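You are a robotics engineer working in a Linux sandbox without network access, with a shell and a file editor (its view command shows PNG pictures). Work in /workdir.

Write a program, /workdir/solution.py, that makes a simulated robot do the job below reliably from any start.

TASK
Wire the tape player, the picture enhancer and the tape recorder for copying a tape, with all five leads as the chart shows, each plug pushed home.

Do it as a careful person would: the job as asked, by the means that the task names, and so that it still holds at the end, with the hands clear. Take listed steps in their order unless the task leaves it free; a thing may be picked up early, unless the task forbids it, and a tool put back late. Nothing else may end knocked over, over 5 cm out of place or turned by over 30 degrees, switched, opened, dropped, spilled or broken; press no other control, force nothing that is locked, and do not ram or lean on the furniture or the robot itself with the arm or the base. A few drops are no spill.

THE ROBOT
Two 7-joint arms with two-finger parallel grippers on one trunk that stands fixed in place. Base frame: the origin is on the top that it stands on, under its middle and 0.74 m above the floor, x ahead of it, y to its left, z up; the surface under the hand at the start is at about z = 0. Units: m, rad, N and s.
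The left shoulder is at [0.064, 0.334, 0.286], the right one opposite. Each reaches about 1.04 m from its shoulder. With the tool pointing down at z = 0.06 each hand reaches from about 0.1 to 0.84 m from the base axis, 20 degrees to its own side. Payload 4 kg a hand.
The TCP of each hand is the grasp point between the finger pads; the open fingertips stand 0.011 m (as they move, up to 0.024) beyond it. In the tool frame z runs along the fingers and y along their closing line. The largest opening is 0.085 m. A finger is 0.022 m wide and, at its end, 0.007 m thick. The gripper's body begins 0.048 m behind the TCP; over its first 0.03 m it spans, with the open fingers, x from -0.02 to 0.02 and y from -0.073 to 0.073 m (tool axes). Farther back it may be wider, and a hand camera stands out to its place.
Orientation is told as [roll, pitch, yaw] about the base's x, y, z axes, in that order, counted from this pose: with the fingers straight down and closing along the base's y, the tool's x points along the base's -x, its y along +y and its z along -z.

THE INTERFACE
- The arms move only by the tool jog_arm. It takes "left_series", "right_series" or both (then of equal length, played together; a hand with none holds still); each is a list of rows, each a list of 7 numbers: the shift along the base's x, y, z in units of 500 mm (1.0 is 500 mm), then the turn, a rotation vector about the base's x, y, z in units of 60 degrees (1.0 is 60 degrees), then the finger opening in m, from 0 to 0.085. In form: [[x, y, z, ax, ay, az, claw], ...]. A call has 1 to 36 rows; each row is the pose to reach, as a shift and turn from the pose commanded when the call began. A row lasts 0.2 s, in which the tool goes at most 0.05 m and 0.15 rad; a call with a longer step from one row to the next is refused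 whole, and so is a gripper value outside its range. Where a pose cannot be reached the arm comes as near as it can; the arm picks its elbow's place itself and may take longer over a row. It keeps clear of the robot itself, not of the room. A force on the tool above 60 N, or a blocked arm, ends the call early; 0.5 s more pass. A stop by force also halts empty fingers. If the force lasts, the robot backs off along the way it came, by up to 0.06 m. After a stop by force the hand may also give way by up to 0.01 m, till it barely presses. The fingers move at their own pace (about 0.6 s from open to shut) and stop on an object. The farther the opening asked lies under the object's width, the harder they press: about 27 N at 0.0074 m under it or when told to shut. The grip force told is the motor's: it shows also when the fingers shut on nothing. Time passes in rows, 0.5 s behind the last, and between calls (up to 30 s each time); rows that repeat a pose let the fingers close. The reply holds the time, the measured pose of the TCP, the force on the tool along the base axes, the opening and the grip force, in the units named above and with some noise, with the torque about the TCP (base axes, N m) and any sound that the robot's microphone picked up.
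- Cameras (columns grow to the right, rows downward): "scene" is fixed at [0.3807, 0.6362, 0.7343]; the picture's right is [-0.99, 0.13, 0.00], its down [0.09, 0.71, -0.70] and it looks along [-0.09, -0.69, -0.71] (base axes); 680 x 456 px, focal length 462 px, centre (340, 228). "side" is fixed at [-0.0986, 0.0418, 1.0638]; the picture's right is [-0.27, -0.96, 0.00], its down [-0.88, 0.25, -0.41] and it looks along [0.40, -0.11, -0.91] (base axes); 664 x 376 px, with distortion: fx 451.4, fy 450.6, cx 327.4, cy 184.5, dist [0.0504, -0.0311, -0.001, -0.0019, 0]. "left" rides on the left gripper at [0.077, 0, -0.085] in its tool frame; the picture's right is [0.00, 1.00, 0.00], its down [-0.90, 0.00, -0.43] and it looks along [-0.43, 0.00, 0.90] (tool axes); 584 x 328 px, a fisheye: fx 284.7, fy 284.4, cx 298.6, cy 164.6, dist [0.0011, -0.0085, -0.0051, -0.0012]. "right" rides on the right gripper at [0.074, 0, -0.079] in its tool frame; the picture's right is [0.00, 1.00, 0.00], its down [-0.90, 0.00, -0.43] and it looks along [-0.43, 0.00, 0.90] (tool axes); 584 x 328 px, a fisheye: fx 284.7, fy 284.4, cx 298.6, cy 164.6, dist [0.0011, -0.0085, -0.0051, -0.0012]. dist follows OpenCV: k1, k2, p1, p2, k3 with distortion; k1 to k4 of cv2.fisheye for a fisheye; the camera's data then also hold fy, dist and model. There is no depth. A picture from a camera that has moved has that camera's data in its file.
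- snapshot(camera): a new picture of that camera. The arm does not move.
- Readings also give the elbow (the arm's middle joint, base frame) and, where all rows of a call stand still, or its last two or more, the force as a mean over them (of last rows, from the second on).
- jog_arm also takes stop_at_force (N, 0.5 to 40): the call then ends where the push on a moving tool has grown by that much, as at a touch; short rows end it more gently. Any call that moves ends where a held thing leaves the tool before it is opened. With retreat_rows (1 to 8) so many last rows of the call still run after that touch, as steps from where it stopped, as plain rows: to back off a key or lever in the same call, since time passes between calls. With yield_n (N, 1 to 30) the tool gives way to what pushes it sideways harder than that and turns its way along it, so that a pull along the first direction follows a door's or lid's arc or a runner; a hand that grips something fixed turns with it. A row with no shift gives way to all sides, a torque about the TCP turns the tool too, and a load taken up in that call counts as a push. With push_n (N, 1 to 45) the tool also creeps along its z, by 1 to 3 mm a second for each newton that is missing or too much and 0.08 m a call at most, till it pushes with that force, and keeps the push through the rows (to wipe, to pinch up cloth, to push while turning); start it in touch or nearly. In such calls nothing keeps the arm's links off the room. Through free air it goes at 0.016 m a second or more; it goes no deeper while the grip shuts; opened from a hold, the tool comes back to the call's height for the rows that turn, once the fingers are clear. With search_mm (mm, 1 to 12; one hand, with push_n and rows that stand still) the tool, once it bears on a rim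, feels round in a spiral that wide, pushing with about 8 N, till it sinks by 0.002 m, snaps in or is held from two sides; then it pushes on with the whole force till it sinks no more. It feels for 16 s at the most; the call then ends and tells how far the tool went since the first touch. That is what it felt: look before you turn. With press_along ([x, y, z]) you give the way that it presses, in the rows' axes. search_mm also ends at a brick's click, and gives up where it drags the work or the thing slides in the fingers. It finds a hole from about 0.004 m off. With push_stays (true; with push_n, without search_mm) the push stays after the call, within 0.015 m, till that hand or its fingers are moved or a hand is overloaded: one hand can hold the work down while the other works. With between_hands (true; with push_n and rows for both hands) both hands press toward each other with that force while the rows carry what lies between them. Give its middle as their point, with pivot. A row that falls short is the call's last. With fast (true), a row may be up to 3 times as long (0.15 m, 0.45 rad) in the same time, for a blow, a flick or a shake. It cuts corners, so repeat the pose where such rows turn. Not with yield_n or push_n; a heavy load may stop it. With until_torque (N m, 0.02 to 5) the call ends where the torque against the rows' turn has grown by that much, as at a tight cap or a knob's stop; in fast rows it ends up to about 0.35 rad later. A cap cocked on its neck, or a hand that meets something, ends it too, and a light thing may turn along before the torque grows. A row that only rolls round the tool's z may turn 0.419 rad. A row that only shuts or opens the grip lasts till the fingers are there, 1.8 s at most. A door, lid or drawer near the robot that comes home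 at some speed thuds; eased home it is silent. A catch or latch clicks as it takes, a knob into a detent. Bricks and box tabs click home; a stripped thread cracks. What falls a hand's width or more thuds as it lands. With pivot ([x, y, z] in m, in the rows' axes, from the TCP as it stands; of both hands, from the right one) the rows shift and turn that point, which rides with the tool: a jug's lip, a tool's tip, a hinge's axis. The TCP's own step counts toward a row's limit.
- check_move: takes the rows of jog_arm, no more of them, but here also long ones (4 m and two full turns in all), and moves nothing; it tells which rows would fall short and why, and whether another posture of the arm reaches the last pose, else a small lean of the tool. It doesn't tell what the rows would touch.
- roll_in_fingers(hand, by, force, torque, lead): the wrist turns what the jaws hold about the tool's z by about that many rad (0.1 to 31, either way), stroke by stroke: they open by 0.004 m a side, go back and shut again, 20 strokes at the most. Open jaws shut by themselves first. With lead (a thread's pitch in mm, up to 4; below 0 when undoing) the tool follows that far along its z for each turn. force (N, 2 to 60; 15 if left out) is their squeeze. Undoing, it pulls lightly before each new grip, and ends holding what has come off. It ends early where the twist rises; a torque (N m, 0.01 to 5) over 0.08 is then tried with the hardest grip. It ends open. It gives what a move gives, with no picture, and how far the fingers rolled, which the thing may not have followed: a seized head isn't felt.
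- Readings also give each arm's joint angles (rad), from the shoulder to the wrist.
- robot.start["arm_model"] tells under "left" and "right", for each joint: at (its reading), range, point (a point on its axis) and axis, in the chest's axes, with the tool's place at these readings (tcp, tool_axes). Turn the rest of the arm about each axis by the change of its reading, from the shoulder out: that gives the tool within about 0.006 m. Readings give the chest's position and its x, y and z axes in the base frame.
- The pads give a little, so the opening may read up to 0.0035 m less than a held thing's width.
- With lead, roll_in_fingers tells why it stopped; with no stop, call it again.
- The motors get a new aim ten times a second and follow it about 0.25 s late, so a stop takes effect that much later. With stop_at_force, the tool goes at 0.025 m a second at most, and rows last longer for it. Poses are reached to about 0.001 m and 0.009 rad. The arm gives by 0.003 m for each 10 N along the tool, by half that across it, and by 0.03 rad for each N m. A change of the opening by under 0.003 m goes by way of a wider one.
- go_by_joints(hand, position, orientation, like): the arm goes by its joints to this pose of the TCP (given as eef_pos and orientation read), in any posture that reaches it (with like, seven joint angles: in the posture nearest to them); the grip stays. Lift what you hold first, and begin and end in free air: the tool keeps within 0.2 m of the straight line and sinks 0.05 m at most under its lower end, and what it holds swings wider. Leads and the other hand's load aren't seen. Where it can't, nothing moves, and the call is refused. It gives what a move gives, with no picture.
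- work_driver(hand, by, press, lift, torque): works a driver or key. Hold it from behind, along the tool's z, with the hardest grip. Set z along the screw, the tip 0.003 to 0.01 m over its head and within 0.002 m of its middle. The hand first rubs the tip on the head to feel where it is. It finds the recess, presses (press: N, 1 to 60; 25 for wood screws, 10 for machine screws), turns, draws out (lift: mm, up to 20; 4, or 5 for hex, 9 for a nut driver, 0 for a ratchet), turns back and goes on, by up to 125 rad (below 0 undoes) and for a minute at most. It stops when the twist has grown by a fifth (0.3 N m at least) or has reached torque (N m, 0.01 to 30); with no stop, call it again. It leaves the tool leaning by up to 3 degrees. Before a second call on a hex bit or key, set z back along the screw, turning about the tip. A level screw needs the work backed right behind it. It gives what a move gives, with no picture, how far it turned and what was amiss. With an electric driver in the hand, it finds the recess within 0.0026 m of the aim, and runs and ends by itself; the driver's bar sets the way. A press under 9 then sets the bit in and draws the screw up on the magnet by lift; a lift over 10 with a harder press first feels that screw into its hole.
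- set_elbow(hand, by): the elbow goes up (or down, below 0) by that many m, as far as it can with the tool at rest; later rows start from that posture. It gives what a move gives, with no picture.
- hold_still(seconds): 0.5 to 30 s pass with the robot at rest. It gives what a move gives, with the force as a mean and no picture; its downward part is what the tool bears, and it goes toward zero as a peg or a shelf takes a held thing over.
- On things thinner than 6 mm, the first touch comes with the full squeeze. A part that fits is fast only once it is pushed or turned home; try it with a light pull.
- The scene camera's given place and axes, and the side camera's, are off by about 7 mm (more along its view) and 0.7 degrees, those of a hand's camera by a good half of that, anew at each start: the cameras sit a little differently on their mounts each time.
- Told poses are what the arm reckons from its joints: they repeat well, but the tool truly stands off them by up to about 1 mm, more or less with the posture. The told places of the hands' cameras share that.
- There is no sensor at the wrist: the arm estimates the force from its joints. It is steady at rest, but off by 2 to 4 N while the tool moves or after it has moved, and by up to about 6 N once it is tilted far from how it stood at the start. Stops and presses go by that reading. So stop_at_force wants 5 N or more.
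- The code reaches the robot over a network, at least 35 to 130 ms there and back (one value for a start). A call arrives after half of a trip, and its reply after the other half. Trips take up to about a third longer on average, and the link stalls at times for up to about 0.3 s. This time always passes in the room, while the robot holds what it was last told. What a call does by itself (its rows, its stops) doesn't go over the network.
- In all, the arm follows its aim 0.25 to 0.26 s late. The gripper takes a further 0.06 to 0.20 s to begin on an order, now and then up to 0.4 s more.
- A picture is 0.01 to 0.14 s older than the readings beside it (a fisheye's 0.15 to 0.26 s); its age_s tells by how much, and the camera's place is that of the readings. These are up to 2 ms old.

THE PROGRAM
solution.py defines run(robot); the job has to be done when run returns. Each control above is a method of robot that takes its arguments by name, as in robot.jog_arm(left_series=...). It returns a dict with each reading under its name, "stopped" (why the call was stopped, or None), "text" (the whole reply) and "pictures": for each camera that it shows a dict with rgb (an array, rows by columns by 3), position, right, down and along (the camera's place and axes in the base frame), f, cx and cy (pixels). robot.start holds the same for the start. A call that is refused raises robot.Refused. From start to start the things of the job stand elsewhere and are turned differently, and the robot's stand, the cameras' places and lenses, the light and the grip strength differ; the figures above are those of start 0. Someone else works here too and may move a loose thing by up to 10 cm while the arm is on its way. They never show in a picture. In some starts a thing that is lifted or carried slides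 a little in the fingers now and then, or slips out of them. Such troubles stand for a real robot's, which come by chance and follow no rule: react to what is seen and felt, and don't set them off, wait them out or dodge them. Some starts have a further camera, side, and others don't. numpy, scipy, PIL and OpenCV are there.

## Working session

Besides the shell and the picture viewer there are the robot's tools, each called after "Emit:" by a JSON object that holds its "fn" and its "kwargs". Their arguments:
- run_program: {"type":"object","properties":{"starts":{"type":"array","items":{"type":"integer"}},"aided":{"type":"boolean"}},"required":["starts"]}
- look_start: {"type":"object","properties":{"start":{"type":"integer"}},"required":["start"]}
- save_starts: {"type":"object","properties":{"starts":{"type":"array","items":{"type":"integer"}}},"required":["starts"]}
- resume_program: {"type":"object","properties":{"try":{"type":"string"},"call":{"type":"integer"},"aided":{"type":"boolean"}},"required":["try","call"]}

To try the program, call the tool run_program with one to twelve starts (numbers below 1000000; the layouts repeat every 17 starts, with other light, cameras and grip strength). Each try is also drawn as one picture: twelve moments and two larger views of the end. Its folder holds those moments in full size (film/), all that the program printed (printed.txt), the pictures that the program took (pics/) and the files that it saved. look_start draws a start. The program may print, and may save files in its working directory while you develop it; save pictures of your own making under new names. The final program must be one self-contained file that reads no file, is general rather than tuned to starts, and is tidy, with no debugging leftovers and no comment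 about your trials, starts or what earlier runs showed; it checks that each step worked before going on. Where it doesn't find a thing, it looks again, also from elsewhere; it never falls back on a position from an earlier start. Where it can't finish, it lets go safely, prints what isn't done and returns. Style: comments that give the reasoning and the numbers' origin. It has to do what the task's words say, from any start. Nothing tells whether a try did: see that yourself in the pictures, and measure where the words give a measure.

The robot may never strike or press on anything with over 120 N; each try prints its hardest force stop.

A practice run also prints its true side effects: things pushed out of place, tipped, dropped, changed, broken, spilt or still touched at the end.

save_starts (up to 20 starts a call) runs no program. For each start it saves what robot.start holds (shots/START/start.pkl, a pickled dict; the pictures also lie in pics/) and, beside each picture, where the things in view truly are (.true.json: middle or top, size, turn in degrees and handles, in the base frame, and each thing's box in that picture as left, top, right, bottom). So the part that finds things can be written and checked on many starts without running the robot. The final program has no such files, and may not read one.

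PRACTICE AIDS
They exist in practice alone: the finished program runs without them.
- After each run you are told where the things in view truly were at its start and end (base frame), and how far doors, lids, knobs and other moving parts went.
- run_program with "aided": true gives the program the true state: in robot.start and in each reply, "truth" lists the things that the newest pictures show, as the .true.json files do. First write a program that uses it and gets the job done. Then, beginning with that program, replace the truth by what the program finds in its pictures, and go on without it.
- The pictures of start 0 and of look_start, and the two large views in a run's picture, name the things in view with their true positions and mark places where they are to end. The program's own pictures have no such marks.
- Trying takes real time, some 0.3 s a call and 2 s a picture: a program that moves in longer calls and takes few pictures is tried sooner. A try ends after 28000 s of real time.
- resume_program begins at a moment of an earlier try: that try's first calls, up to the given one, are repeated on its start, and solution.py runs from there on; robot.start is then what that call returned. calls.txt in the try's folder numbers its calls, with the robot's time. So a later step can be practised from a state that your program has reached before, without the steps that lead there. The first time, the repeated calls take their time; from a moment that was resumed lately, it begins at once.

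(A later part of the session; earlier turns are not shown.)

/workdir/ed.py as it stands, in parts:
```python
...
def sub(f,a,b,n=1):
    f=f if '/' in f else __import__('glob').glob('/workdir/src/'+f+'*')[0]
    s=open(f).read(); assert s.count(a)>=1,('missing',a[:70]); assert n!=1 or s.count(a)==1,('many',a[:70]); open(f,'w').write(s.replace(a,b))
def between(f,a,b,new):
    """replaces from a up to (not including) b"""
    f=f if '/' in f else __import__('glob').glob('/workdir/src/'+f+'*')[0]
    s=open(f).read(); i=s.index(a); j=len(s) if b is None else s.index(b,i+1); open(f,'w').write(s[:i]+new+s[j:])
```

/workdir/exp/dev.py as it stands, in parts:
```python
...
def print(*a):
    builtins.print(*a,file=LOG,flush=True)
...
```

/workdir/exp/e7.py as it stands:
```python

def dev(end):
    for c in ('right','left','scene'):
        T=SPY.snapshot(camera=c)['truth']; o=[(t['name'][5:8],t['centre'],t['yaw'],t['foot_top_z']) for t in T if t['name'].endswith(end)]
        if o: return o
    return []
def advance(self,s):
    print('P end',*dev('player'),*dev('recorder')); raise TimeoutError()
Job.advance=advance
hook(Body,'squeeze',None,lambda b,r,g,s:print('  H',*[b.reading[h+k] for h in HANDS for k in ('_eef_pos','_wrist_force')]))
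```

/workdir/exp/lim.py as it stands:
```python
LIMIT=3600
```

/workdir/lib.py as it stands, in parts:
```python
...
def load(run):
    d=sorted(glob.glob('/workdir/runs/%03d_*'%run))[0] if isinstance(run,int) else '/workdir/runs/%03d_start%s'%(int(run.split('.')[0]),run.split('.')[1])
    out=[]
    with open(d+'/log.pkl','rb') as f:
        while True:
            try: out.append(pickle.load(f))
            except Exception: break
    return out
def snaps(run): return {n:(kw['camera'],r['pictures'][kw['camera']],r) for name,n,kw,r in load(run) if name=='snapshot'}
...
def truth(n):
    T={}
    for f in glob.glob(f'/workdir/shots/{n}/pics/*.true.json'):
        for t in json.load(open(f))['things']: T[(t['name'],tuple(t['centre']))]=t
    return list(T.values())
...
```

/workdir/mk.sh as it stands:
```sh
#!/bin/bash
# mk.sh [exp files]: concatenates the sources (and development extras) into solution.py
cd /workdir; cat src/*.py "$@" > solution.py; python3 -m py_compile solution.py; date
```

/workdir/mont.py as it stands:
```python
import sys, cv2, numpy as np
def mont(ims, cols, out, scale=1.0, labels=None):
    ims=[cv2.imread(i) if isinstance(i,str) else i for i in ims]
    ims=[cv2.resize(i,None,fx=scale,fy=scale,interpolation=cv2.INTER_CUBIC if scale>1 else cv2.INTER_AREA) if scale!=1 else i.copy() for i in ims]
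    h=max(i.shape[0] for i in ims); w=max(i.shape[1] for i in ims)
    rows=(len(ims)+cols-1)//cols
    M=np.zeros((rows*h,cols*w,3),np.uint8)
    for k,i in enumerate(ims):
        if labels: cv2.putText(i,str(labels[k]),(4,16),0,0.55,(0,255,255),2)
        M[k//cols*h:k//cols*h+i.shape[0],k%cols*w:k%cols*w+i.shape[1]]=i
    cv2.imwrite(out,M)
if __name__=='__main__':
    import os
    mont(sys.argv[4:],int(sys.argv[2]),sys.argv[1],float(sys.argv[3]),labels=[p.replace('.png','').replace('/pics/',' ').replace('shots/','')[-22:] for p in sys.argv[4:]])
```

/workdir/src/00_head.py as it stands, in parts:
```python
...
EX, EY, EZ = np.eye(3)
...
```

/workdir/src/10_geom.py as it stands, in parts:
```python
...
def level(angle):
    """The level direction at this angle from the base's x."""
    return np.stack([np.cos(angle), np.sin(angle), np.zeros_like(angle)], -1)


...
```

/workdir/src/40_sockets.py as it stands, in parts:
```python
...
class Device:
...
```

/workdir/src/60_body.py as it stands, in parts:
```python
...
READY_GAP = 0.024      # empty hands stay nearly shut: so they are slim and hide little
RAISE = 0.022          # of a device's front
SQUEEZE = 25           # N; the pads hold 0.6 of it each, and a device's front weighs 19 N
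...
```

View /workdir/runs/027_start69/film.png

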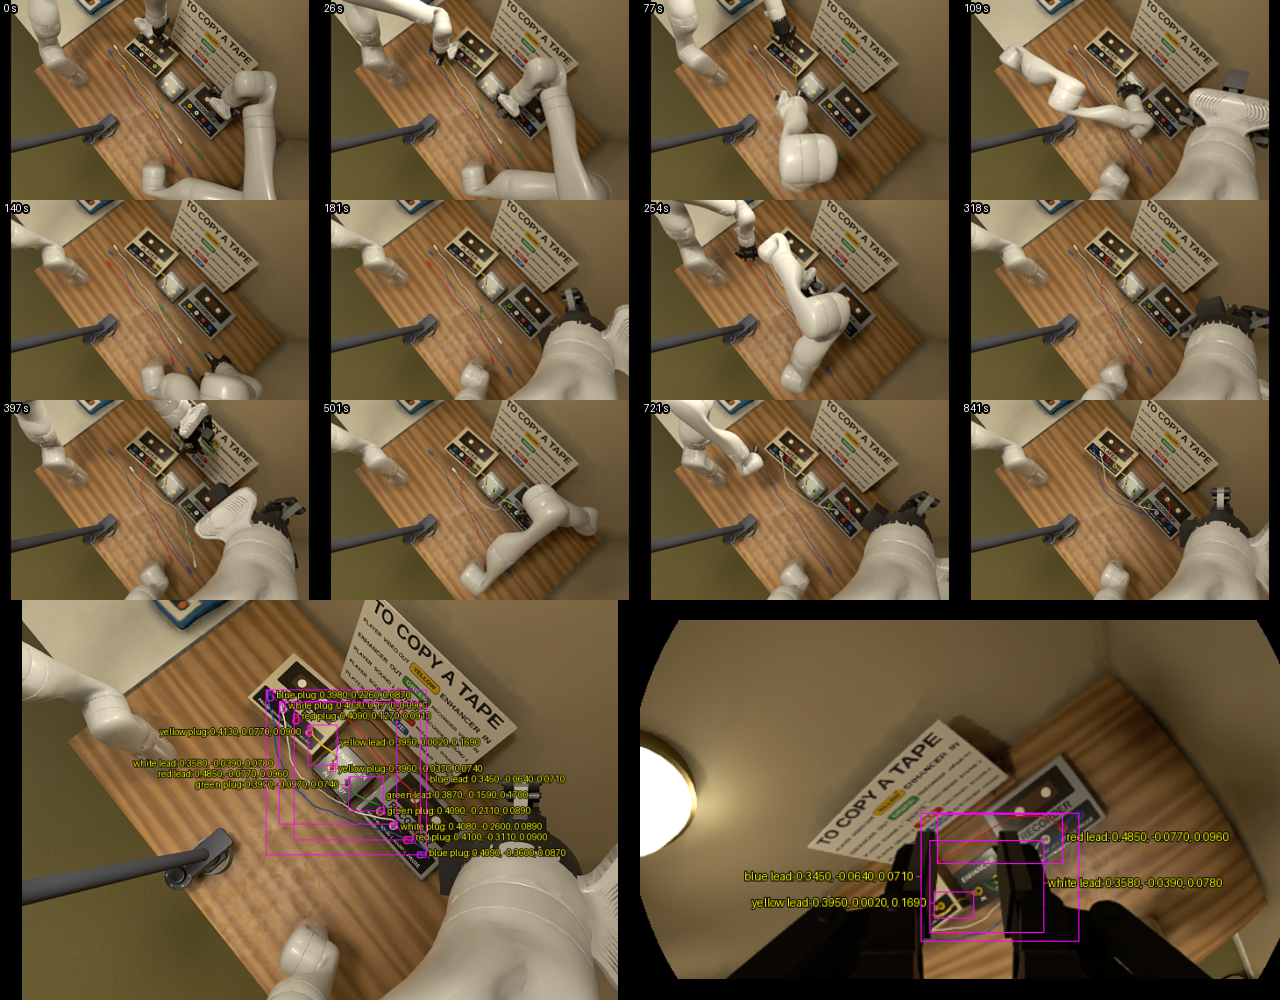

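```bash
cd /workdir; cat t2.py; cat t8.py; cat lib.py; cat rp.py; ls runs/027_start69; head -30 runs/027_start69/calls.txt
```

```text
from lib import *
import collections
out=collections.defaultdict(list)
for s in (19,21,22,23,24,25,26,27,28,29,31,32):
    L=load('13.%d'%s); sock=None; pend=[]
    for name,n,kw,r in L[1:]:
        if name=='note':
            if kw=='plug': sock=r['socket']
        elif name=='snapshot':
            for p in pend[:]:
                for t in r.get('truth',[]):
                    if t['name']==LEAD_OF[p[0]]+' plug' and norm(np.array(t['centre'][:2])-p[1][:2])<0.03 and t['centre'][2]>0.05:
                        z0=DEVICES[p[0][0]][0][2]+(0.012 if LEAD_OF[p[0]]=='blue' else 0.014)
                        out[round((t['centre'][2]-z0)*1000)].append('%s%.0f'%(p[3],p[2])); pend.remove(p); break
        elif 'snap' in ' '.join(re.findall('heard:.*',r['text'])):
            h='left' if 'left_series' in kw else 'right'
            pend.append((sock,r[h+'_eef_pos'],r[h+'_wrist_force'][2],('T' if r['stopped'] else '')+('P' if 'push_n' in kw else '')+('b' if LEAD_OF[sock]=='blue' else '')))
for k in sorted(out): print(k,len(out[k]),' '.join(sorted(out[k])))
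from lib import *
for run in sys.argv[1:]:
    col,dv=('white','tape player') if int(run.split('.')[1])%17==16 else ('white','tape recorder') if int(run.split('.')[1])%17==13 else ('green','tape recorder')
    last=None; print(run)
    for n,(c,p,r) in snaps(run).items():
        D=[t for t in r['truth'] if t['name']==dv]; L=[t for t in r['truth'] if t['name']==col+' lead']
        if D and L:
            d=Device('player',*D[0]['centre'][:2],np.radians(D[0]['yaw']+90)); l=np.round(1000*(inward(d.frame,L[0]['corners'])+[.095,0,0])).astype(int)
            if last is None or l.shape!=last.shape or np.abs(l-last).max()>3: print('  ',n,'t',D[0]['tilt'],D[0]['foot_top_z'],'top',L[0]['top_z'],*['(d%d y%d z%d)'%tuple(x) for x in l]); last=l
import glob,pickle,time,sys,json
for f in sorted(glob.glob('/workdir/src/*.py')): exec(compile(open(f).read(),f,'exec'))
np.set_printoptions(precision=4,suppress=True,linewidth=170)
from mont import mont
def start(s): return pickle.load(open(f'/workdir/shots/{s}/start.pkl','rb'))
def load(run):
    d=sorted(glob.glob('/workdir/runs/%03d_*'%run))[0] if isinstance(run,int) else '/workdir/runs/%03d_start%s'%(int(run.split('.')[0]),run.split('.')[1])
    out=[]
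    with open(d+'/log.pkl','rb') as f:
        while True:
            try: out.append(pickle.load(f))
            except Exception: break
    return out
def snaps(run): return {n:(kw['camera'],r['pictures'][kw['camera']],r) for name,n,kw,r in load(run) if name=='snapshot'}
def bgr(p): return np.ascontiguousarray((p['rgb'] if isinstance(p,dict) else p)[...,::-1]).astype(np.uint8)
def truth(n):
    T={}
    for f in glob.glob(f'/workdir/shots/{n}/pics/*.true.json'):
        for t in json.load(open(f))['things']: T[(t['name'],tuple(t['centre']))]=t
    return list(T.values())
class Fake:
    def __init__(s,n): s.start=start(n)
def body(S):
    f=Fake.__new__(Fake); f.start=S; b=Body(f)
    dev={n:fit_device(n,[r for v in b.first_views for r in find_rings(v,DEVICES[n][0][2])]) for n in DEVICES}
    b.room=Room(dev,[a.points[0]*[1,1,0] for a in b.arms.values()]); b.tracker=Tracker(b.cameras,dev)
    for v in b.first_views: b.tracker.learn(v)
    return b
def replay(run,b=None,upto=10**9):
    """yields (n, body, view, reply) for each hand picture of a run, and (n, body, kind, data) for notes"""
    L=load(run); b=b or body(L[0][3])
    for name,n,kw,r in L[1:]:
        if n>upto: break
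        if name=='snapshot':
            h=kw['camera']
            if h in HANDS:
                b.room.seated=dict(r.get('seated',{}))
                v=View(r['pictures'][h],b.cameras[h],b.in_view(h)); v.n=n; v.truth=r.get('truth',[]); v.tag=r.get('tag'); b.tracker.learn(v); yield n,b,v,r
        elif name=='note': yield n,b,kw,r
        elif name!='check_move': b.reading=r
def crop(im,v,p,z,w=110,h=None):
    c=(v.project(p)+.5)*z-.5; return cv2.getRectSubPix(im,(int(w*z),int((h or w)*z)),(float(c[0]),float(c[1])))
def draw(im,v,p,col=(255,255,0),z=1):
    s=unit(np.cross(p.axis,p.centre-v.eye)); prof=[(-0.01,0),(0,0),(0,.0065),(.026,.0065),(.026,.0046),(.038,.0032)]
    P=[p.point(a)+s*r for a,r in prof]+[p.point(a)-s*r for a,r in prof[::-1]]
    cv2.polylines(im,[(((v.project(np.array(P))+.5)*z-.5)*16).astype(np.int32)],True,col,1,cv2.LINE_AA,4)
def pic(v,z=1): return cv2.resize(bgr(np.clip(v.rgb,0,255)),None,fx=z,fy=z,interpolation=cv2.INTER_CUBIC)
from lib import *
def at(run,n0):
    """the planner as it stood at the plug note n0"""
    V=[]
    for n,b,v,r in replay(run,upto=n0):
        if isinstance(v,View): V=V[-1:]+[v]
        elif v=='plug' and n==n0:
            p=Plug(**r['plug']); b.room.seated=r['seated']
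            return b,Planner(b,p,trace_cable(V,p.colour,p.tail,b.room),Ground(V,p,b.room),0),r['socket'],V
def parts(b,hand,q,other):
    c,r=b.shape(hand,q); L,C=len(Arm.LINKS),Arm.COLUMN; rv,_=b.shape(OTHER[hand],other[None])
    bt=norm(c[:,C:,None]-rv[0])-r[C:,None]-r; own=norm(c[:,L-2:,None]-c[:,None,:C+2])-r[L-2:,None]-r[:C+2]
    for d in (bt,own): d[:,-len(HAND_HULL):,:3]+=.03
    return dict(furn=(b.room.furniture(c[:,C:])-r[C:]).min()-.018,work=(b.room.work(c[:,C:L])-r[C:L]).min()-.008,other=bt.min()-.025,own=own.min()-.02,slack=.2*(b.arms[hand].slack(q).min()-.1),head=b.headroom(b.arms[hand].forward(q)[2]).min())
def fmt(d): return {k:round(float(v),3) for k,v in d.items()}
def reading(run,n0): return [r for name,n,kw,r in load(run) if n==n0 and name not in('note','snapshot')][0]
calls.txt
film
film.png
pics
printed.txt
solution.py
1 1.6 s jog_arm
2 3.1 s jog_arm
3 5.2 s jog_arm
4 5.9 s jog_arm
5 6.0 s snapshot
6 8.3 s jog_arm
7 9.1 s jog_arm
8 9.1 s snapshot
9 12.3 s jog_arm
10 13.8 s jog_arm
11 13.8 s snapshot
12 16.8 s jog_arm
13 18.3 s jog_arm
14 18.4 s snapshot
15 20.8 s jog_arm
16 21.6 s jog_arm
17 21.6 s snapshot
18 26.0 s jog_arm
19 26.8 s jog_arm
20 26.9 s snapshot
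21 37.8 s go_by_joints
22 39.4 s jog_arm
23 39.5 s snapshot
24 41.7 s jog_arm
25 43.1 s jog_arm
26 47.3 s jog_arm
27 56.6 s jog_arm
28 56.7 s snapshot
29 57.7 s jog_arm
30 61.6 s jog_arm
```

```bash
cd /workdir; export OMP_NUM_THREADS=1 OPENBLAS_NUM_THREADS=1; grep -E "^P |HEAVE|  H |  now|Setback|blocked|UNPIN" runs/026_start34/log.txt; python3 t8.py 26.34 26.0 26.17 26.33
```

```text
 UNPIN #15 ('recorder', 'VIDEO IN')
 HEAVE #27 recorder [ 0.4136 -0.3386  0.0505] [ 0.4296 -0.3386  0.3298]
  H [0.3419, -0.203, 0.06] [-7.5, 24.9, 8.4] [0.3563, -0.4858, 0.0577] [-4.1, -27.0, -0.2]
  H [0.3244, -0.2275, 0.0632] [-4.5, 27.0, 12.3] [0.4202, -0.4954, 0.0659] [3.4, -22.9, 11.6]
  now [ 0.4286 -0.3414  0.2281]
 UNPIN #51 ('recorder', 'VIDEO IN')
 HEAVE #64 recorder [ 0.4281 -0.3417  0.2275] [ 0.4321 -0.3417  0.4369]
  H [0.3326, -0.2185, 0.0568] [-9.6, 26.8, 6.8] [0.3969, -0.4966, 0.0584] [2.3, -22.1, -0.1]
  H [0.3155, -0.2394, 0.0609] [-7.4, 30.3, 15.0] [0.4371, -0.4995, 0.066] [5.5, -19.8, 10.7]
  now [ 0.4357 -0.3439  0.3215]
 UNPIN #85 ('recorder', 'VIDEO IN')
 HEAVE #101 recorder [ 0.4352 -0.344   0.3208] [ 0.4352 -0.344   0.4604]
  H [0.329, -0.2301, 0.0576] [-9.8, 26.0, 9.4] [0.4196, -0.501, 0.0586] [7.2, -19.9, -1.0]
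  H [0.318, -0.2433, 0.0621] [-8.4, 34.2, 17.4] [0.4423, -0.5018, 0.0663] [6.2, -18.7, 11.5]
  now [ 0.4384 -0.3454  0.358 ]
 UNPIN #122 ('recorder', 'VIDEO IN')
 HEAVE #131 recorder [ 0.438  -0.3455  0.3588] [ 0.438  -0.3555  0.4635]
  H [0.3271, -0.2353, 0.0578] [-11.0, 26.5, 8.0] [0.4277, -0.5026, 0.0583] [8.3, -20.0, 0.3]
  H [0.3156, -0.254, 0.0621] [-12.2, 35.7, 16.3] [0.445, -0.5092, 0.064] [6.0, -13.8, 7.4]
  now [ 0.4384 -0.3527  0.4298]
 UNPIN #151 ('recorder', 'VIDEO IN')
P end ('rec', [0.435, -0.355, 0.039], -65.0, [0.0, 0.078])
26.34
   20 t 1 [0.0, 0.077] top 0.006 (d-30 y145 z6) (d44 y-147 z6) (d44 y-147 z6) (d-30 y145 z6)
   51 t 1 [0.0, 0.078] top 0.007 (d-15 y158 z7) (d28 y-139 z7) (d28 y-139 z7) (d-15 y158 z7)
   85 t 1 [0.0, 0.078] top 0.007 (d-7 y161 z7) (d24 y-136 z7) (d24 y-136 z7) (d-7 y161 z7)
   122 t 1 [0.0, 0.078] top 0.007 (d-1 y168 z7) (d17 y-131 z6) (d17 y-131 z6) (d-1 y168 z7)
   151 t 1 [0.0, 0.078] top 0.007 (d12 y173 z7) (d16 y-127 z6) (d16 y-127 z6) (d12 y173 z7)
26.0
   8 t 1 [0.0, 0.077] top 0.006 (d-30 y145 z6) (d44 y-147 z6) (d44 y-147 z6) (d-30 y145 z6)
   48 t 0 [0.0, 0.075] top 0.007 (d-9 y177 z7) (d-4 y-124 z6) (d-4 y-124 z6) (d-9 y177 z7)
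26.17
   19 t 1 [0.0, 0.077] top 0.006 (d-30 y145 z6) (d44 y-147 z6) (d44 y-147 z6) (d-30 y145 z6)
26.33
   5 t 1 [0.0, 0.077] top 0.006 (d-29 y-411 z6) (d-29 y-411 z6) (d33 y206 z6) (d33 y206 z6)
   51 t 0 [0.0, 0.075] top 0.007 (d12 y-426 z7) (d12 y-426 z7) (d-23 y193 z7) (d-23 y193 z7)
```

```bash
cd /workdir; export OMP_NUM_THREADS=1 OPENBLAS_NUM_THREADS=1; cat t4.py; sed -n 1,60p src/40_sockets.py; for s in 3 13 16 0; do grep -E "UNPIN|HEAVE|  now" -A0 runs/019_start$s/log.txt | head -6; grep -m2 PLUG runs/019_start$s/log.txt; done; grep -E "HEAVE|  H |  now" runs/026_start{0,17,33}/log.txt
```

```text
from rp import *
for a in sys.argv[1:]:
    run,n=a.split(':'); N=[m for name,m,kw,r in load(run) if name=='note' and kw=='plug' and m>int(n)][0]
    b,pl,s,V=at(run,N); t=time.time(); pin=pl.pinned(); print(a,pl.plug.centre,len(pl.cable),pin and (pin[0].name,inward(pin[0].frame,pin[1][[0,-1]])[:,:2].ravel()))
    if pin:
        d=pin[0]; g=place_behind(b.room,d,pin[1],d.place); m=g.frame@np.linalg.inv(d.frame); c=clasp(b,d,m)
        print('   ',(g.place-d.place)*[1000,1000,57.3],'clear %.0f'%(1000*g.distance(pin[1]).min()),c and [(w[2][:3,3],round(np.degrees(np.arccos(-w[2][2,2]))),w[2][2,0]>0,q.round(1)) for w,q in c.values()],'%.0fs'%(time.time()-t))


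# ---------------------------------------------------------------------------------------------
# Sockets and devices
# ---------------------------------------------------------------------------------------------

class Device:
    def __init__(self, name, x, y, yaw):
        self.name = name
        self.size, self.sockets = np.array(DEVICES[name][0]), DEVICES[name][1]
        self.place = np.array([x, y, yaw])
        self.frame = pose([x, y, 0], turn(EZ * yaw))

    def socket(self, label):
        return outward(self.frame, [SOCKET_INSET - self.size[0] / 2, self.sockets[label][1],
                                    self.size[2]])

    def covers(self, points):
        local = np.abs(inward(self.frame, points))
        return (local[..., 0] < self.size[0] / 2) & (local[..., 1] < self.size[1] / 2)

    def outline(self):
        """Points all round its foot."""
        corners = self.size * [(0.5, 0.5, 0), (0.5, -0.5, 0), (-0.5, -0.5, 0), (-0.5, 0.5, 0)]
        return outward(self.frame, np.linspace(corners, np.roll(corners, 1, 0), 20).reshape(-1, 3))

    def distance(self, points):
        return box_distance(inward(self.frame, points), self.size * [0.5, 0.5, 1])


def ring_colour(rgb):
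    like = likeness(rgb)
    return max(("yellow", "red", "blue", "white"), key=lambda c: 0.25 if c == "white" else like[c])


def find_rings(view, height):
    """Bright rings of a socket's size on dark ground at this height: (place, colour)."""
    cell = 0.0015
    x, y = np.mgrid[0.15:0.72:cell, -0.7:0.7:cell]
    plane = np.stack([x, y, np.full_like(x, height)], -1)
    top = view.colour_at(plane)
    radius = np.hypot(*np.mgrid[-11:12, -11:12]) * cell
    ring = ((radius > 0.004) & (radius < RING_RADIUS)).astype(np.float32)
    # Brightness shows the white ring; strength of colour shows the others even under glare.
    shown = 2 * top.max(2) - top.min(2)
    match = cv2.matchTemplate(shown, cv2.GaussianBlur(ring, (0, 0), 1.0), cv2.TM_CCOEFF_NORMED)
    middle = (radius > 0.0055) & (radius < RING_RADIUS - 0.002)
    peaks = np.argwhere((match > 0.72) & (match == ndimage.maximum_filter(match, 15)))
    colours = [top[i:i + 23, j:j + 23][middle].mean(0) for i, j in peaks]
    return [(plane[i + 11, j + 11], ring_colour(rgb))
            for (i, j), rgb in zip(peaks, colours) if rgb.max() > 35]


def fit_device(name, rings, near=None):
    """The device's place that most rings agree with; None if no two do.
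    The order of the colours tells the player from the recorder."""
    model = Device(name, 0, 0, 0)
    sockets = [(model.socket(label), colour) for label, (colour, _) in model.sockets.items()]
    best, best_score = None, 0
    for (a, colour_a), (b, colour_b) in itertools.combinations(sockets, 2):
 UNPIN #15 ('enhancer', 'IN')
--
 UNPIN #22 ('recorder', 'VIDEO IN')
--
 HEAVE #31 recorder [ 0.5082 -0.348   0.1436] [ 0.5122 -0.348   0.2134]
--
 PLUG #22 [ 0.529  -0.0714  0.0665] head -15 tilt 0 match 0.66 err [ 2.  -1.4 -0.5] yaw 73.0 tilt 89
 PLUG #28 [ 0.4502 -0.5451  0.0065] head -72 tilt 0 match 0.82 err [-0.8 -1.1  0.5] yaw 19.0 tilt 90
 UNPIN #14 ('recorder', 'SOUND 1')
--
 HEAVE #26 recorder [ 0.5018 -0.2563  0.0055] [ 0.5058 -0.2563  0.1102]
--
  now [ 0.5053 -0.2588  0.0478]
 UNPIN #43 ('recorder', 'SOUND 1')
 PLUG #22 [ 0.4228 -0.4293  0.0087] head -77 tilt 4 match 0.58 err [-0.2 -3.3  1.7] yaw 50.0 tilt 94
 PLUG #53 [ 0.4197 -0.43    0.0065] head -74 tilt 0 match 0.57 err [-0.3 -3.  -0.5] yaw -165.0 tilt 90
 UNPIN #14 ('player', 'SOUND 1')
--
 HEAVE #23 player [0.5136 0.224  0.0254] [ 0.5376  0.224  -0.1142]
--
  now [ 0.5328  0.2278 -0.1258]
 UNPIN #40 ('player', 'SOUND 1')
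 PLUG #20 [0.4471 0.4509 0.0065] head 85 tilt 0 match 0.62 err [-0.9  0.9 -0.5] yaw 174.0 tilt 90
 PLUG #46 [0.447  0.4514 0.0065] head 86 tilt 0 match 0.56 err [ 0.   1.4 -0.5] yaw -1.0 tilt 90
 UNPIN #14 ('recorder', 'VIDEO IN')
--
 HEAVE #24 recorder [ 0.4132 -0.3409  0.0525] [ 0.4292 -0.3409  0.3317]
--
  now [ 0.4315 -0.3422  0.2587]
 UNPIN #44 ('recorder', 'VIDEO IN')
 PLUG #21 [ 0.3732 -0.5126  0.0065] head -72 tilt 0 match 0.78 err [-0.8 -2.6 -0.5] yaw 22.0 tilt 90
 PLUG #51 [ 0.3947 -0.511   0.0065] head -67 tilt 0 match 0.76 err [-3.3 -1.  -0.5] yaw 50.0 tilt 91
runs/026_start0/log.txt: HEAVE #24 recorder [ 0.4134 -0.3413  0.0523] [ 0.4294 -0.3413  0.3315]
runs/026_start0/log.txt:  H [0.341, -0.2035, 0.0598] [-6.8, 28.7, 11.0] [0.3559, -0.4857, 0.0586] [-1.1, -21.6, 0.3]
runs/026_start0/log.txt:  H [0.3215, -0.2346, 0.0657] [-5.2, 25.3, 16.4] [0.4187, -0.5005, 0.0673] [2.5, -26.5, 15.0]
runs/026_start0/log.txt:  now [ 0.4305 -0.3437  0.2729]
runs/026_start17/log.txt: HEAVE #25 recorder [ 0.4126 -0.3405  0.0485] [ 0.4286 -0.3405  0.3278]
runs/026_start17/log.txt:  H [0.3408, -0.2035, 0.0599] [-6.6, 27.7, 10.8] [0.3544, -0.4866, 0.0585] [-5.1, -23.9, 0.4]
runs/026_start17/log.txt:  H [0.3206, -0.2325, 0.064] [-7.0, 24.9, 17.9] [0.4181, -0.4992, 0.0667] [2.7, -25.1, 12.0]
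runs/026_start17/log.txt:  now [ 0.4288 -0.3415  0.2571]
runs/026_start33/log.txt: HEAVE #23 player [0.5138 0.2225 0.0247] [ 0.5378  0.2125 -0.1149]
runs/026_start33/log.txt:  H [0.4453, 0.3649, 0.057] [-7.1, 25.5, -1.0] [0.4526, 0.0784, 0.057] [-5.0, -23.7, 9.0]
runs/026_start33/log.txt:  H [0.4908, 0.3645, 0.0612] [-6.8, 26.9, 7.7] [0.4524, 0.0809, 0.06] [-12.7, -27.3, 14.8]
runs/026_start33/log.txt:  now [ 0.5375  0.218  -0.1425]
```

```bash
cd /workdir; export OMP_NUM_THREADS=1 OPENBLAS_NUM_THREADS=1; cp -r src old/src_027; cat ed.py; python3 - <<'E'
from ed import *
between('75','    shifts = itertools.product(np.arange(0, 0.04','\n\n\ndef side_holds','''    def wheeled(push, spin):
        """The back feet slide straight on, as a barrow's wheels roll: to skid them sideways
        would take more grip than the pads have."""
        axle = device.size[0] / 2 - 0.015
        shift = np.array([axle, push, -axle]) @ level(device.place[2] + spin * np.array([0, 0.5, 1]))
        return Device(device.name, *(device.place + shift + spin * EZ))

    moves = itertools.product(np.arange(0, 0.04, 0.002), np.radians(np.arange(-18, 19)))
    return min((wheeled(push, spin) for push, spin in moves if push >= 0.1 * abs(spin)), key=cost)''')
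E
sed -n 15,42p src/75_heave.py; python3 t4.py 26.0:14 26.34:15 26.17:14 26.33:14 19.13:14 19.3:22
```

```text
import re
def sub(f,a,b,n=1):
    f=f if '/' in f else __import__('glob').glob('/workdir/src/'+f+'*')[0]
    s=open(f).read(); assert s.count(a)>=1,('missing',a[:70]); assert n!=1 or s.count(a)==1,('many',a[:70]); open(f,'w').write(s.replace(a,b))
def between(f,a,b,new):
    """replaces from a up to (not including) b"""
    f=f if '/' in f else __import__('glob').glob('/workdir/src/'+f+'*')[0]
    s=open(f).read(); i=s.index(a); j=len(s) if b is None else s.index(b,i+1); open(f,'w').write(s[:i]+new+s[j:])

def place_behind(room, device, course, first):
    """The device at the place that best clears the cable's course, within 0.04 m of where it
    stood at first (0.05 m are allowed) and off its neighbours and the chart."""
    others = [d for d in room.devices.values() if d is not device]
    margins = 0.014 - 0.1 * norm(course - course[0])   # the further on, the less sure the course

    def cost(moved):
        outline, away = moved.outline(), moved.place - first
        crowding = (ramp(min(d.distance(outline).min() for d in others), 0.015, 0.005)
                    + ramp(box_distance(outline - room.chart, (0.06, 0.22, 1)).min(), 0.002, -0.01))
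        return (max((margins - moved.distance(course)).max(), 0) + 0.03 * crowding
                + 0.3 * norm(away[:2]) + 0.02 * abs(away[2]) + (norm(away[:2]) > 0.04 or abs(away[2]) > 0.38))

    def wheeled(push, spin):
        """The back feet slide straight on, as a barrow's wheels roll: to skid them sideways
        would take more grip than the pads have."""
        axle = device.size[0] / 2 - 0.015
        shift = np.array([axle, push, -axle]) @ level(device.place[2] + spin * np.array([0, 0.5, 1]))
        return Device(device.name, *(device.place + shift + spin * EZ))

    moves = itertools.product(np.arange(0, 0.04, 0.002), np.radians(np.arange(-18, 19)))
    return min((wheeled(push, spin) for push, spin in moves if push >= 0.1 * abs(spin)), key=cost)


def side_holds(body, hand, device, motion):
    """Ways to set the shut fingertips against the device's side, near its front, and to follow
    its motion from there: (the poses aloft, beside it and at it; the arm's posture aloft)."""
26.0:14 [ 0.3733 -0.5125  0.0065] 4 ('recorder', array([-0.0587, -0.1235, -0.1159,  0.1147]))
    [ 26.0127 -11.5979  11.0008] clear 9 [(array([ 0.3401, -0.2044,  0.06  ]), 12, np.True_, array([ 1.2,  0.7,  0.3,  1.4, -0.4,  0.9,  0.7])), (array([ 0.3552, -0.4882,  0.0576]), 20, np.True_, array([-0.8,  0.5, -0.1,  1.9, -0.2,  1. ,  2.5]))] 0s
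26.34:15 [ 0.3749 -0.5098  0.0065] 2 ('recorder', array([-0.0566, -0.1276, -0.1123,  0.111 ]))
    [ 22.0518 -12.2021  11.0008] clear 3 [(array([ 0.3411, -0.2012,  0.06  ]), 12, np.True_, array([ 1.2,  0.7,  0.2,  1.4, -0.3,  0.9,  0.7])), (array([ 0.3561, -0.485 ,  0.0576]), 20, np.True_, array([-0.8,  0.5, -0.1,  1.9, -0.2,  1. ,  2.5]))] 0s
26.17:14 [ 0.3737 -0.5116  0.0065] 2 ('recorder', array([-0.0569, -0.1277, -0.1165,  0.1099]))
    [ 24.3212 -13.1222  12.0009] clear 7 [(array([ 0.34  , -0.2031,  0.06  ]), 12, np.True_, array([ 1.2,  0.7,  0.3,  1.4, -0.4,  0.9,  0.7])), (array([ 0.3543, -0.4869,  0.0576]), 20, np.True_, array([-0.8,  0.5, -0.1,  1.9, -0.2,  1. ,  2.5]))] 0s
26.33:14 [0.4488 0.451  0.0065] 14 ('player', array([-0.0657,  0.1285, -0.0756, -0.1163]))
    [26.4849  9.9559 -8.0006] clear -9 [(array([0.446 , 0.3642, 0.0576]), 20, np.True_, array([-0.5,  0.5, -0.2,  1.9, -0.3,  0.9,  2.1])), (array([0.4528, 0.0773, 0.0576]), 20, np.True_, array([ 0.5,  0.6, -0.2,  1.6, -0.2,  0.7,  1.1]))] 0s
19.13:14 [ 0.4228 -0.4293  0.0087] 23 ('recorder', array([-0.0924, -0.1256, -0.1336,  0.1159]))
    [10.1279 -3.8688  3.0002] clear 14 [(array([ 0.4364, -0.1137,  0.0576]), 20, np.True_, array([ 0.4,  0.7, -0.5,  1.6,  0.1,  0.7,  0.7])), (array([ 0.438 , -0.4006,  0.0576]), 20, np.True_, array([-0.6,  0.5, -0.2,  1.9, -0.3,  1. ,  2.2]))] 0s
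19.3:22 [ 0.4502 -0.5451  0.0065] 31 ('recorder', array([-0.0989, -0.1052, -0.1637,  0.131 ]))
    [ 8.1193 -0.1616  1.0001] clear 14 [(array([ 0.4229, -0.2153,  0.0576]), 20, np.True_, array([ 0.8,  0.8, -0.1,  1.3, -0.2,  0.8,  0.6])), (array([ 0.4641, -0.4993,  0.0576]), 20, np.True_, array([-0.7,  0.6, -0.2,  1.6, -0.2,  1.2,  2.3]))] 0s
```

```bash
cd /workdir; export OMP_NUM_THREADS=1 OPENBLAS_NUM_THREADS=1; python3 - <<'E'
from lib import *
for s in range(17):
    T=truth(s); ch=[t for t in T if 'chart' in t['name']]; D={t['name']:t for t in T if t['name'] in('tape player','tape recorder','picture enhancer')}
    m=np.mean([d['centre'][:2] for d in D.values()],0)
    print(s,[ (np.round(np.array(c['centre'][:2])-m,3),c['yaw'],c['size']) for c in ch],[(k[5:8],np.round(d['centre'][:2]-m,3),d['yaw']+90) for k,d in D.items()])
E
```

```text
0 [(array([nan, nan]), -88.0, [0.42, 0.085, 0.372])] []
1 [] [('rec', array([0., 0.]), 0.0)]
2 [] [('pla', array([0., 0.]), 4.0)]
3 [(array([nan, nan]), -90.0, [0.42, 0.085, 0.372])] []
4 [] [('rec', array([0., 0.]), 1.0)]
5 [] [('pla', array([0., 0.]), -2.0)]
6 [] [('pla', array([0., 0.]), -3.0)]
7 [] [('rec', array([0., 0.]), 2.0)]
8 [] [('rec', array([0., 0.]), 4.0)]
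9 [] [('rec', array([0., 0.]), 0.0)]
10 [] [('pla', array([0., 0.]), -8.0)]
11 [] [('rec', array([0., 0.]), 0.0)]
12 [] [('pla', array([0., 0.]), 0.0)]
13 [] [('rec', array([0., 0.]), 0.0)]
14 [] [('pla', array([0., 0.]), 1.0)]
15 [] [('rec', array([0., 0.]), -1.0)]
16 [] [('rec', array([0., 0.]), 1.0)]
numpy/_core/fromnumeric.py:3860: RuntimeWarning: Mean of empty slice.
  return _methods._mean(a, axis=axis, dtype=dtype,
numpy/_core/_methods.py:144: RuntimeWarning: invalid value encountered in scalar divide
  ret = ret.dtype.type(ret / rcount)
```

```bash
cd /workdir; export OMP_NUM_THREADS=1 OPENBLAS_NUM_THREADS=1; python3 - <<'E'
from lib import *
for run in ('26.0','26.34','26.33','19.3','19.13'):
    F={};Lst={}
    for n,(c,p,r) in snaps(run).items():
        for t in r['truth']:
            if 'plug' not in t['name'] and 'lead' not in t['name']: F.setdefault(t['name'],t); Lst[t['name']]=t
    for t in load(run)[0][3].get('truth',[]):
        if 'plug' not in t['name'] and 'lead' not in t['name']: F[t['name']]=t
    print(run)
    for k in F: print('  ',k,F[k]['centre'],F[k]['yaw'],'->',Lst.get(k,{}).get('centre'),Lst.get(k,{}).get('yaw'),F[k].get('corners') if 'chart' in k else '')
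E
```

```text
26.0
   wiring chart [0.578, -0.094, 0.186] -88.0 -> [0.578, -0.094, 0.186] -88.0 None
   tape recorder [0.41, -0.34, 0.038] -87.0 -> [0.427, -0.343, 0.038] -74.0 
26.34
   wiring chart [0.578, -0.094, 0.186] -88.0 -> [0.578, -0.094, 0.186] -88.0 None
   tape player [0.409, 0.112, 0.038] -87.0 -> [0.409, 0.112, 0.038] -87.0 
   tape recorder [0.41, -0.34, 0.038] -87.0 -> [0.435, -0.355, 0.039] -65.0 
26.33
   tape player [0.512, 0.223, 0.038] -89.0 -> [0.536, 0.22, 0.038] -98.0 
   tape recorder [0.517, -0.256, 0.038] -89.0 -> [0.517, -0.256, 0.038] -89.0 
   picture enhancer [0.473, -0.018, 0.031] -92.0 -> [0.473, -0.018, 0.031] -92.0 
19.3
   wiring chart [0.68, -0.078, 0.186] -90.0 -> [0.68, -0.078, 0.186] -90.0 None
   tape player [0.511, 0.101, 0.038] -91.0 -> [0.511, 0.101, 0.038] -91.0 
   picture enhancer [0.483, -0.115, 0.03] -90.0 -> [0.483, -0.115, 0.03] -90.0 
   tape recorder [0.506, -0.347, 0.038] -82.0 -> [0.507, -0.347, 0.038] -81.0 
19.13
   tape recorder [0.5, -0.255, 0.038] -90.0 -> [0.503, -0.257, 0.038] -87.0 
   picture enhancer [0.493, -0.016, 0.03] -91.0 -> [0.493, -0.016, 0.03] -91.0 
   tape player [0.502, 0.211, 0.038] -96.0 -> [0.502, 0.211, 0.038] -96.0 
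```

```bash
cd /workdir; export OMP_NUM_THREADS=1 OPENBLAS_NUM_THREADS=1; python3 - <<'E'
from ed import *
sub('75','(0.06, 0.22, 1)).min(), 0.002, -0.01))','(0.05, 0.21, 1)).min(), 0, -0.015))')
sub('75','margins = 0.014 - 0.1','margins = 0.018 - 0.1')
sub('60','RAISE = 0.022 ','RAISE = 0.025 ')
E
python3 t4.py 26.0:14 26.34:15 26.17:14 26.33:14 19.13:14 19.3:22 | cut -c1-100; echo "LIMIT=1500" > exp/lim.py; ./mk.sh exp/dev.py exp/lim.py exp/e7.py
```

```text
26.0:14 [ 0.3733 -0.5125  0.0065] 4 ('recorder', array([-0.0587, -0.1235, -0.1159,  0.1147]))
    [ 34.2319 -11.4843  12.0009] clear 18 [(array([ 0.3401, -0.2044,  0.06  ]), 12, np.True_, array(
26.34:15 [ 0.3749 -0.5098  0.0065] 2 ('recorder', array([-0.0566, -0.1276, -0.1123,  0.111 ]))
    [ 34.5555 -12.5691  13.001 ] clear 19 [(array([ 0.3411, -0.2012,  0.06  ]), 12, np.True_, array(
26.17:14 [ 0.3737 -0.5116  0.0065] 2 ('recorder', array([-0.0569, -0.1277, -0.1165,  0.1099]))
    [ 36.1769 -11.2669  12.0009] clear 19 [(array([ 0.34  , -0.2031,  0.06  ]), 12, np.True_, array(
26.33:14 [0.4488 0.451  0.0065] 14 ('player', array([-0.0657,  0.1285, -0.0756, -0.1163]))
    [32.4786  9.6805 -8.0006] clear -3 [(array([0.446 , 0.3642, 0.0576]), 20, np.True_, array([-0.5,
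19.13:14 [ 0.4228 -0.4293  0.0087] 23 ('recorder', array([-0.0924, -0.1256, -0.1336,  0.1159]))
    [12.2161 -5.0938  4.0003] clear 18 [(array([ 0.4364, -0.1137,  0.0576]), 20, np.True_, array([ 0
19.3:22 [ 0.4502 -0.5451  0.0065] 31 ('recorder', array([-0.0989, -0.1052, -0.1637,  0.131 ]))
    [10.5653 -2.4325  3.0002] clear 19 [(array([ 0.4229, -0.2153,  0.0576]), 20, np.True_, array([ 0
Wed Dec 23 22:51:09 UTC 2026
```

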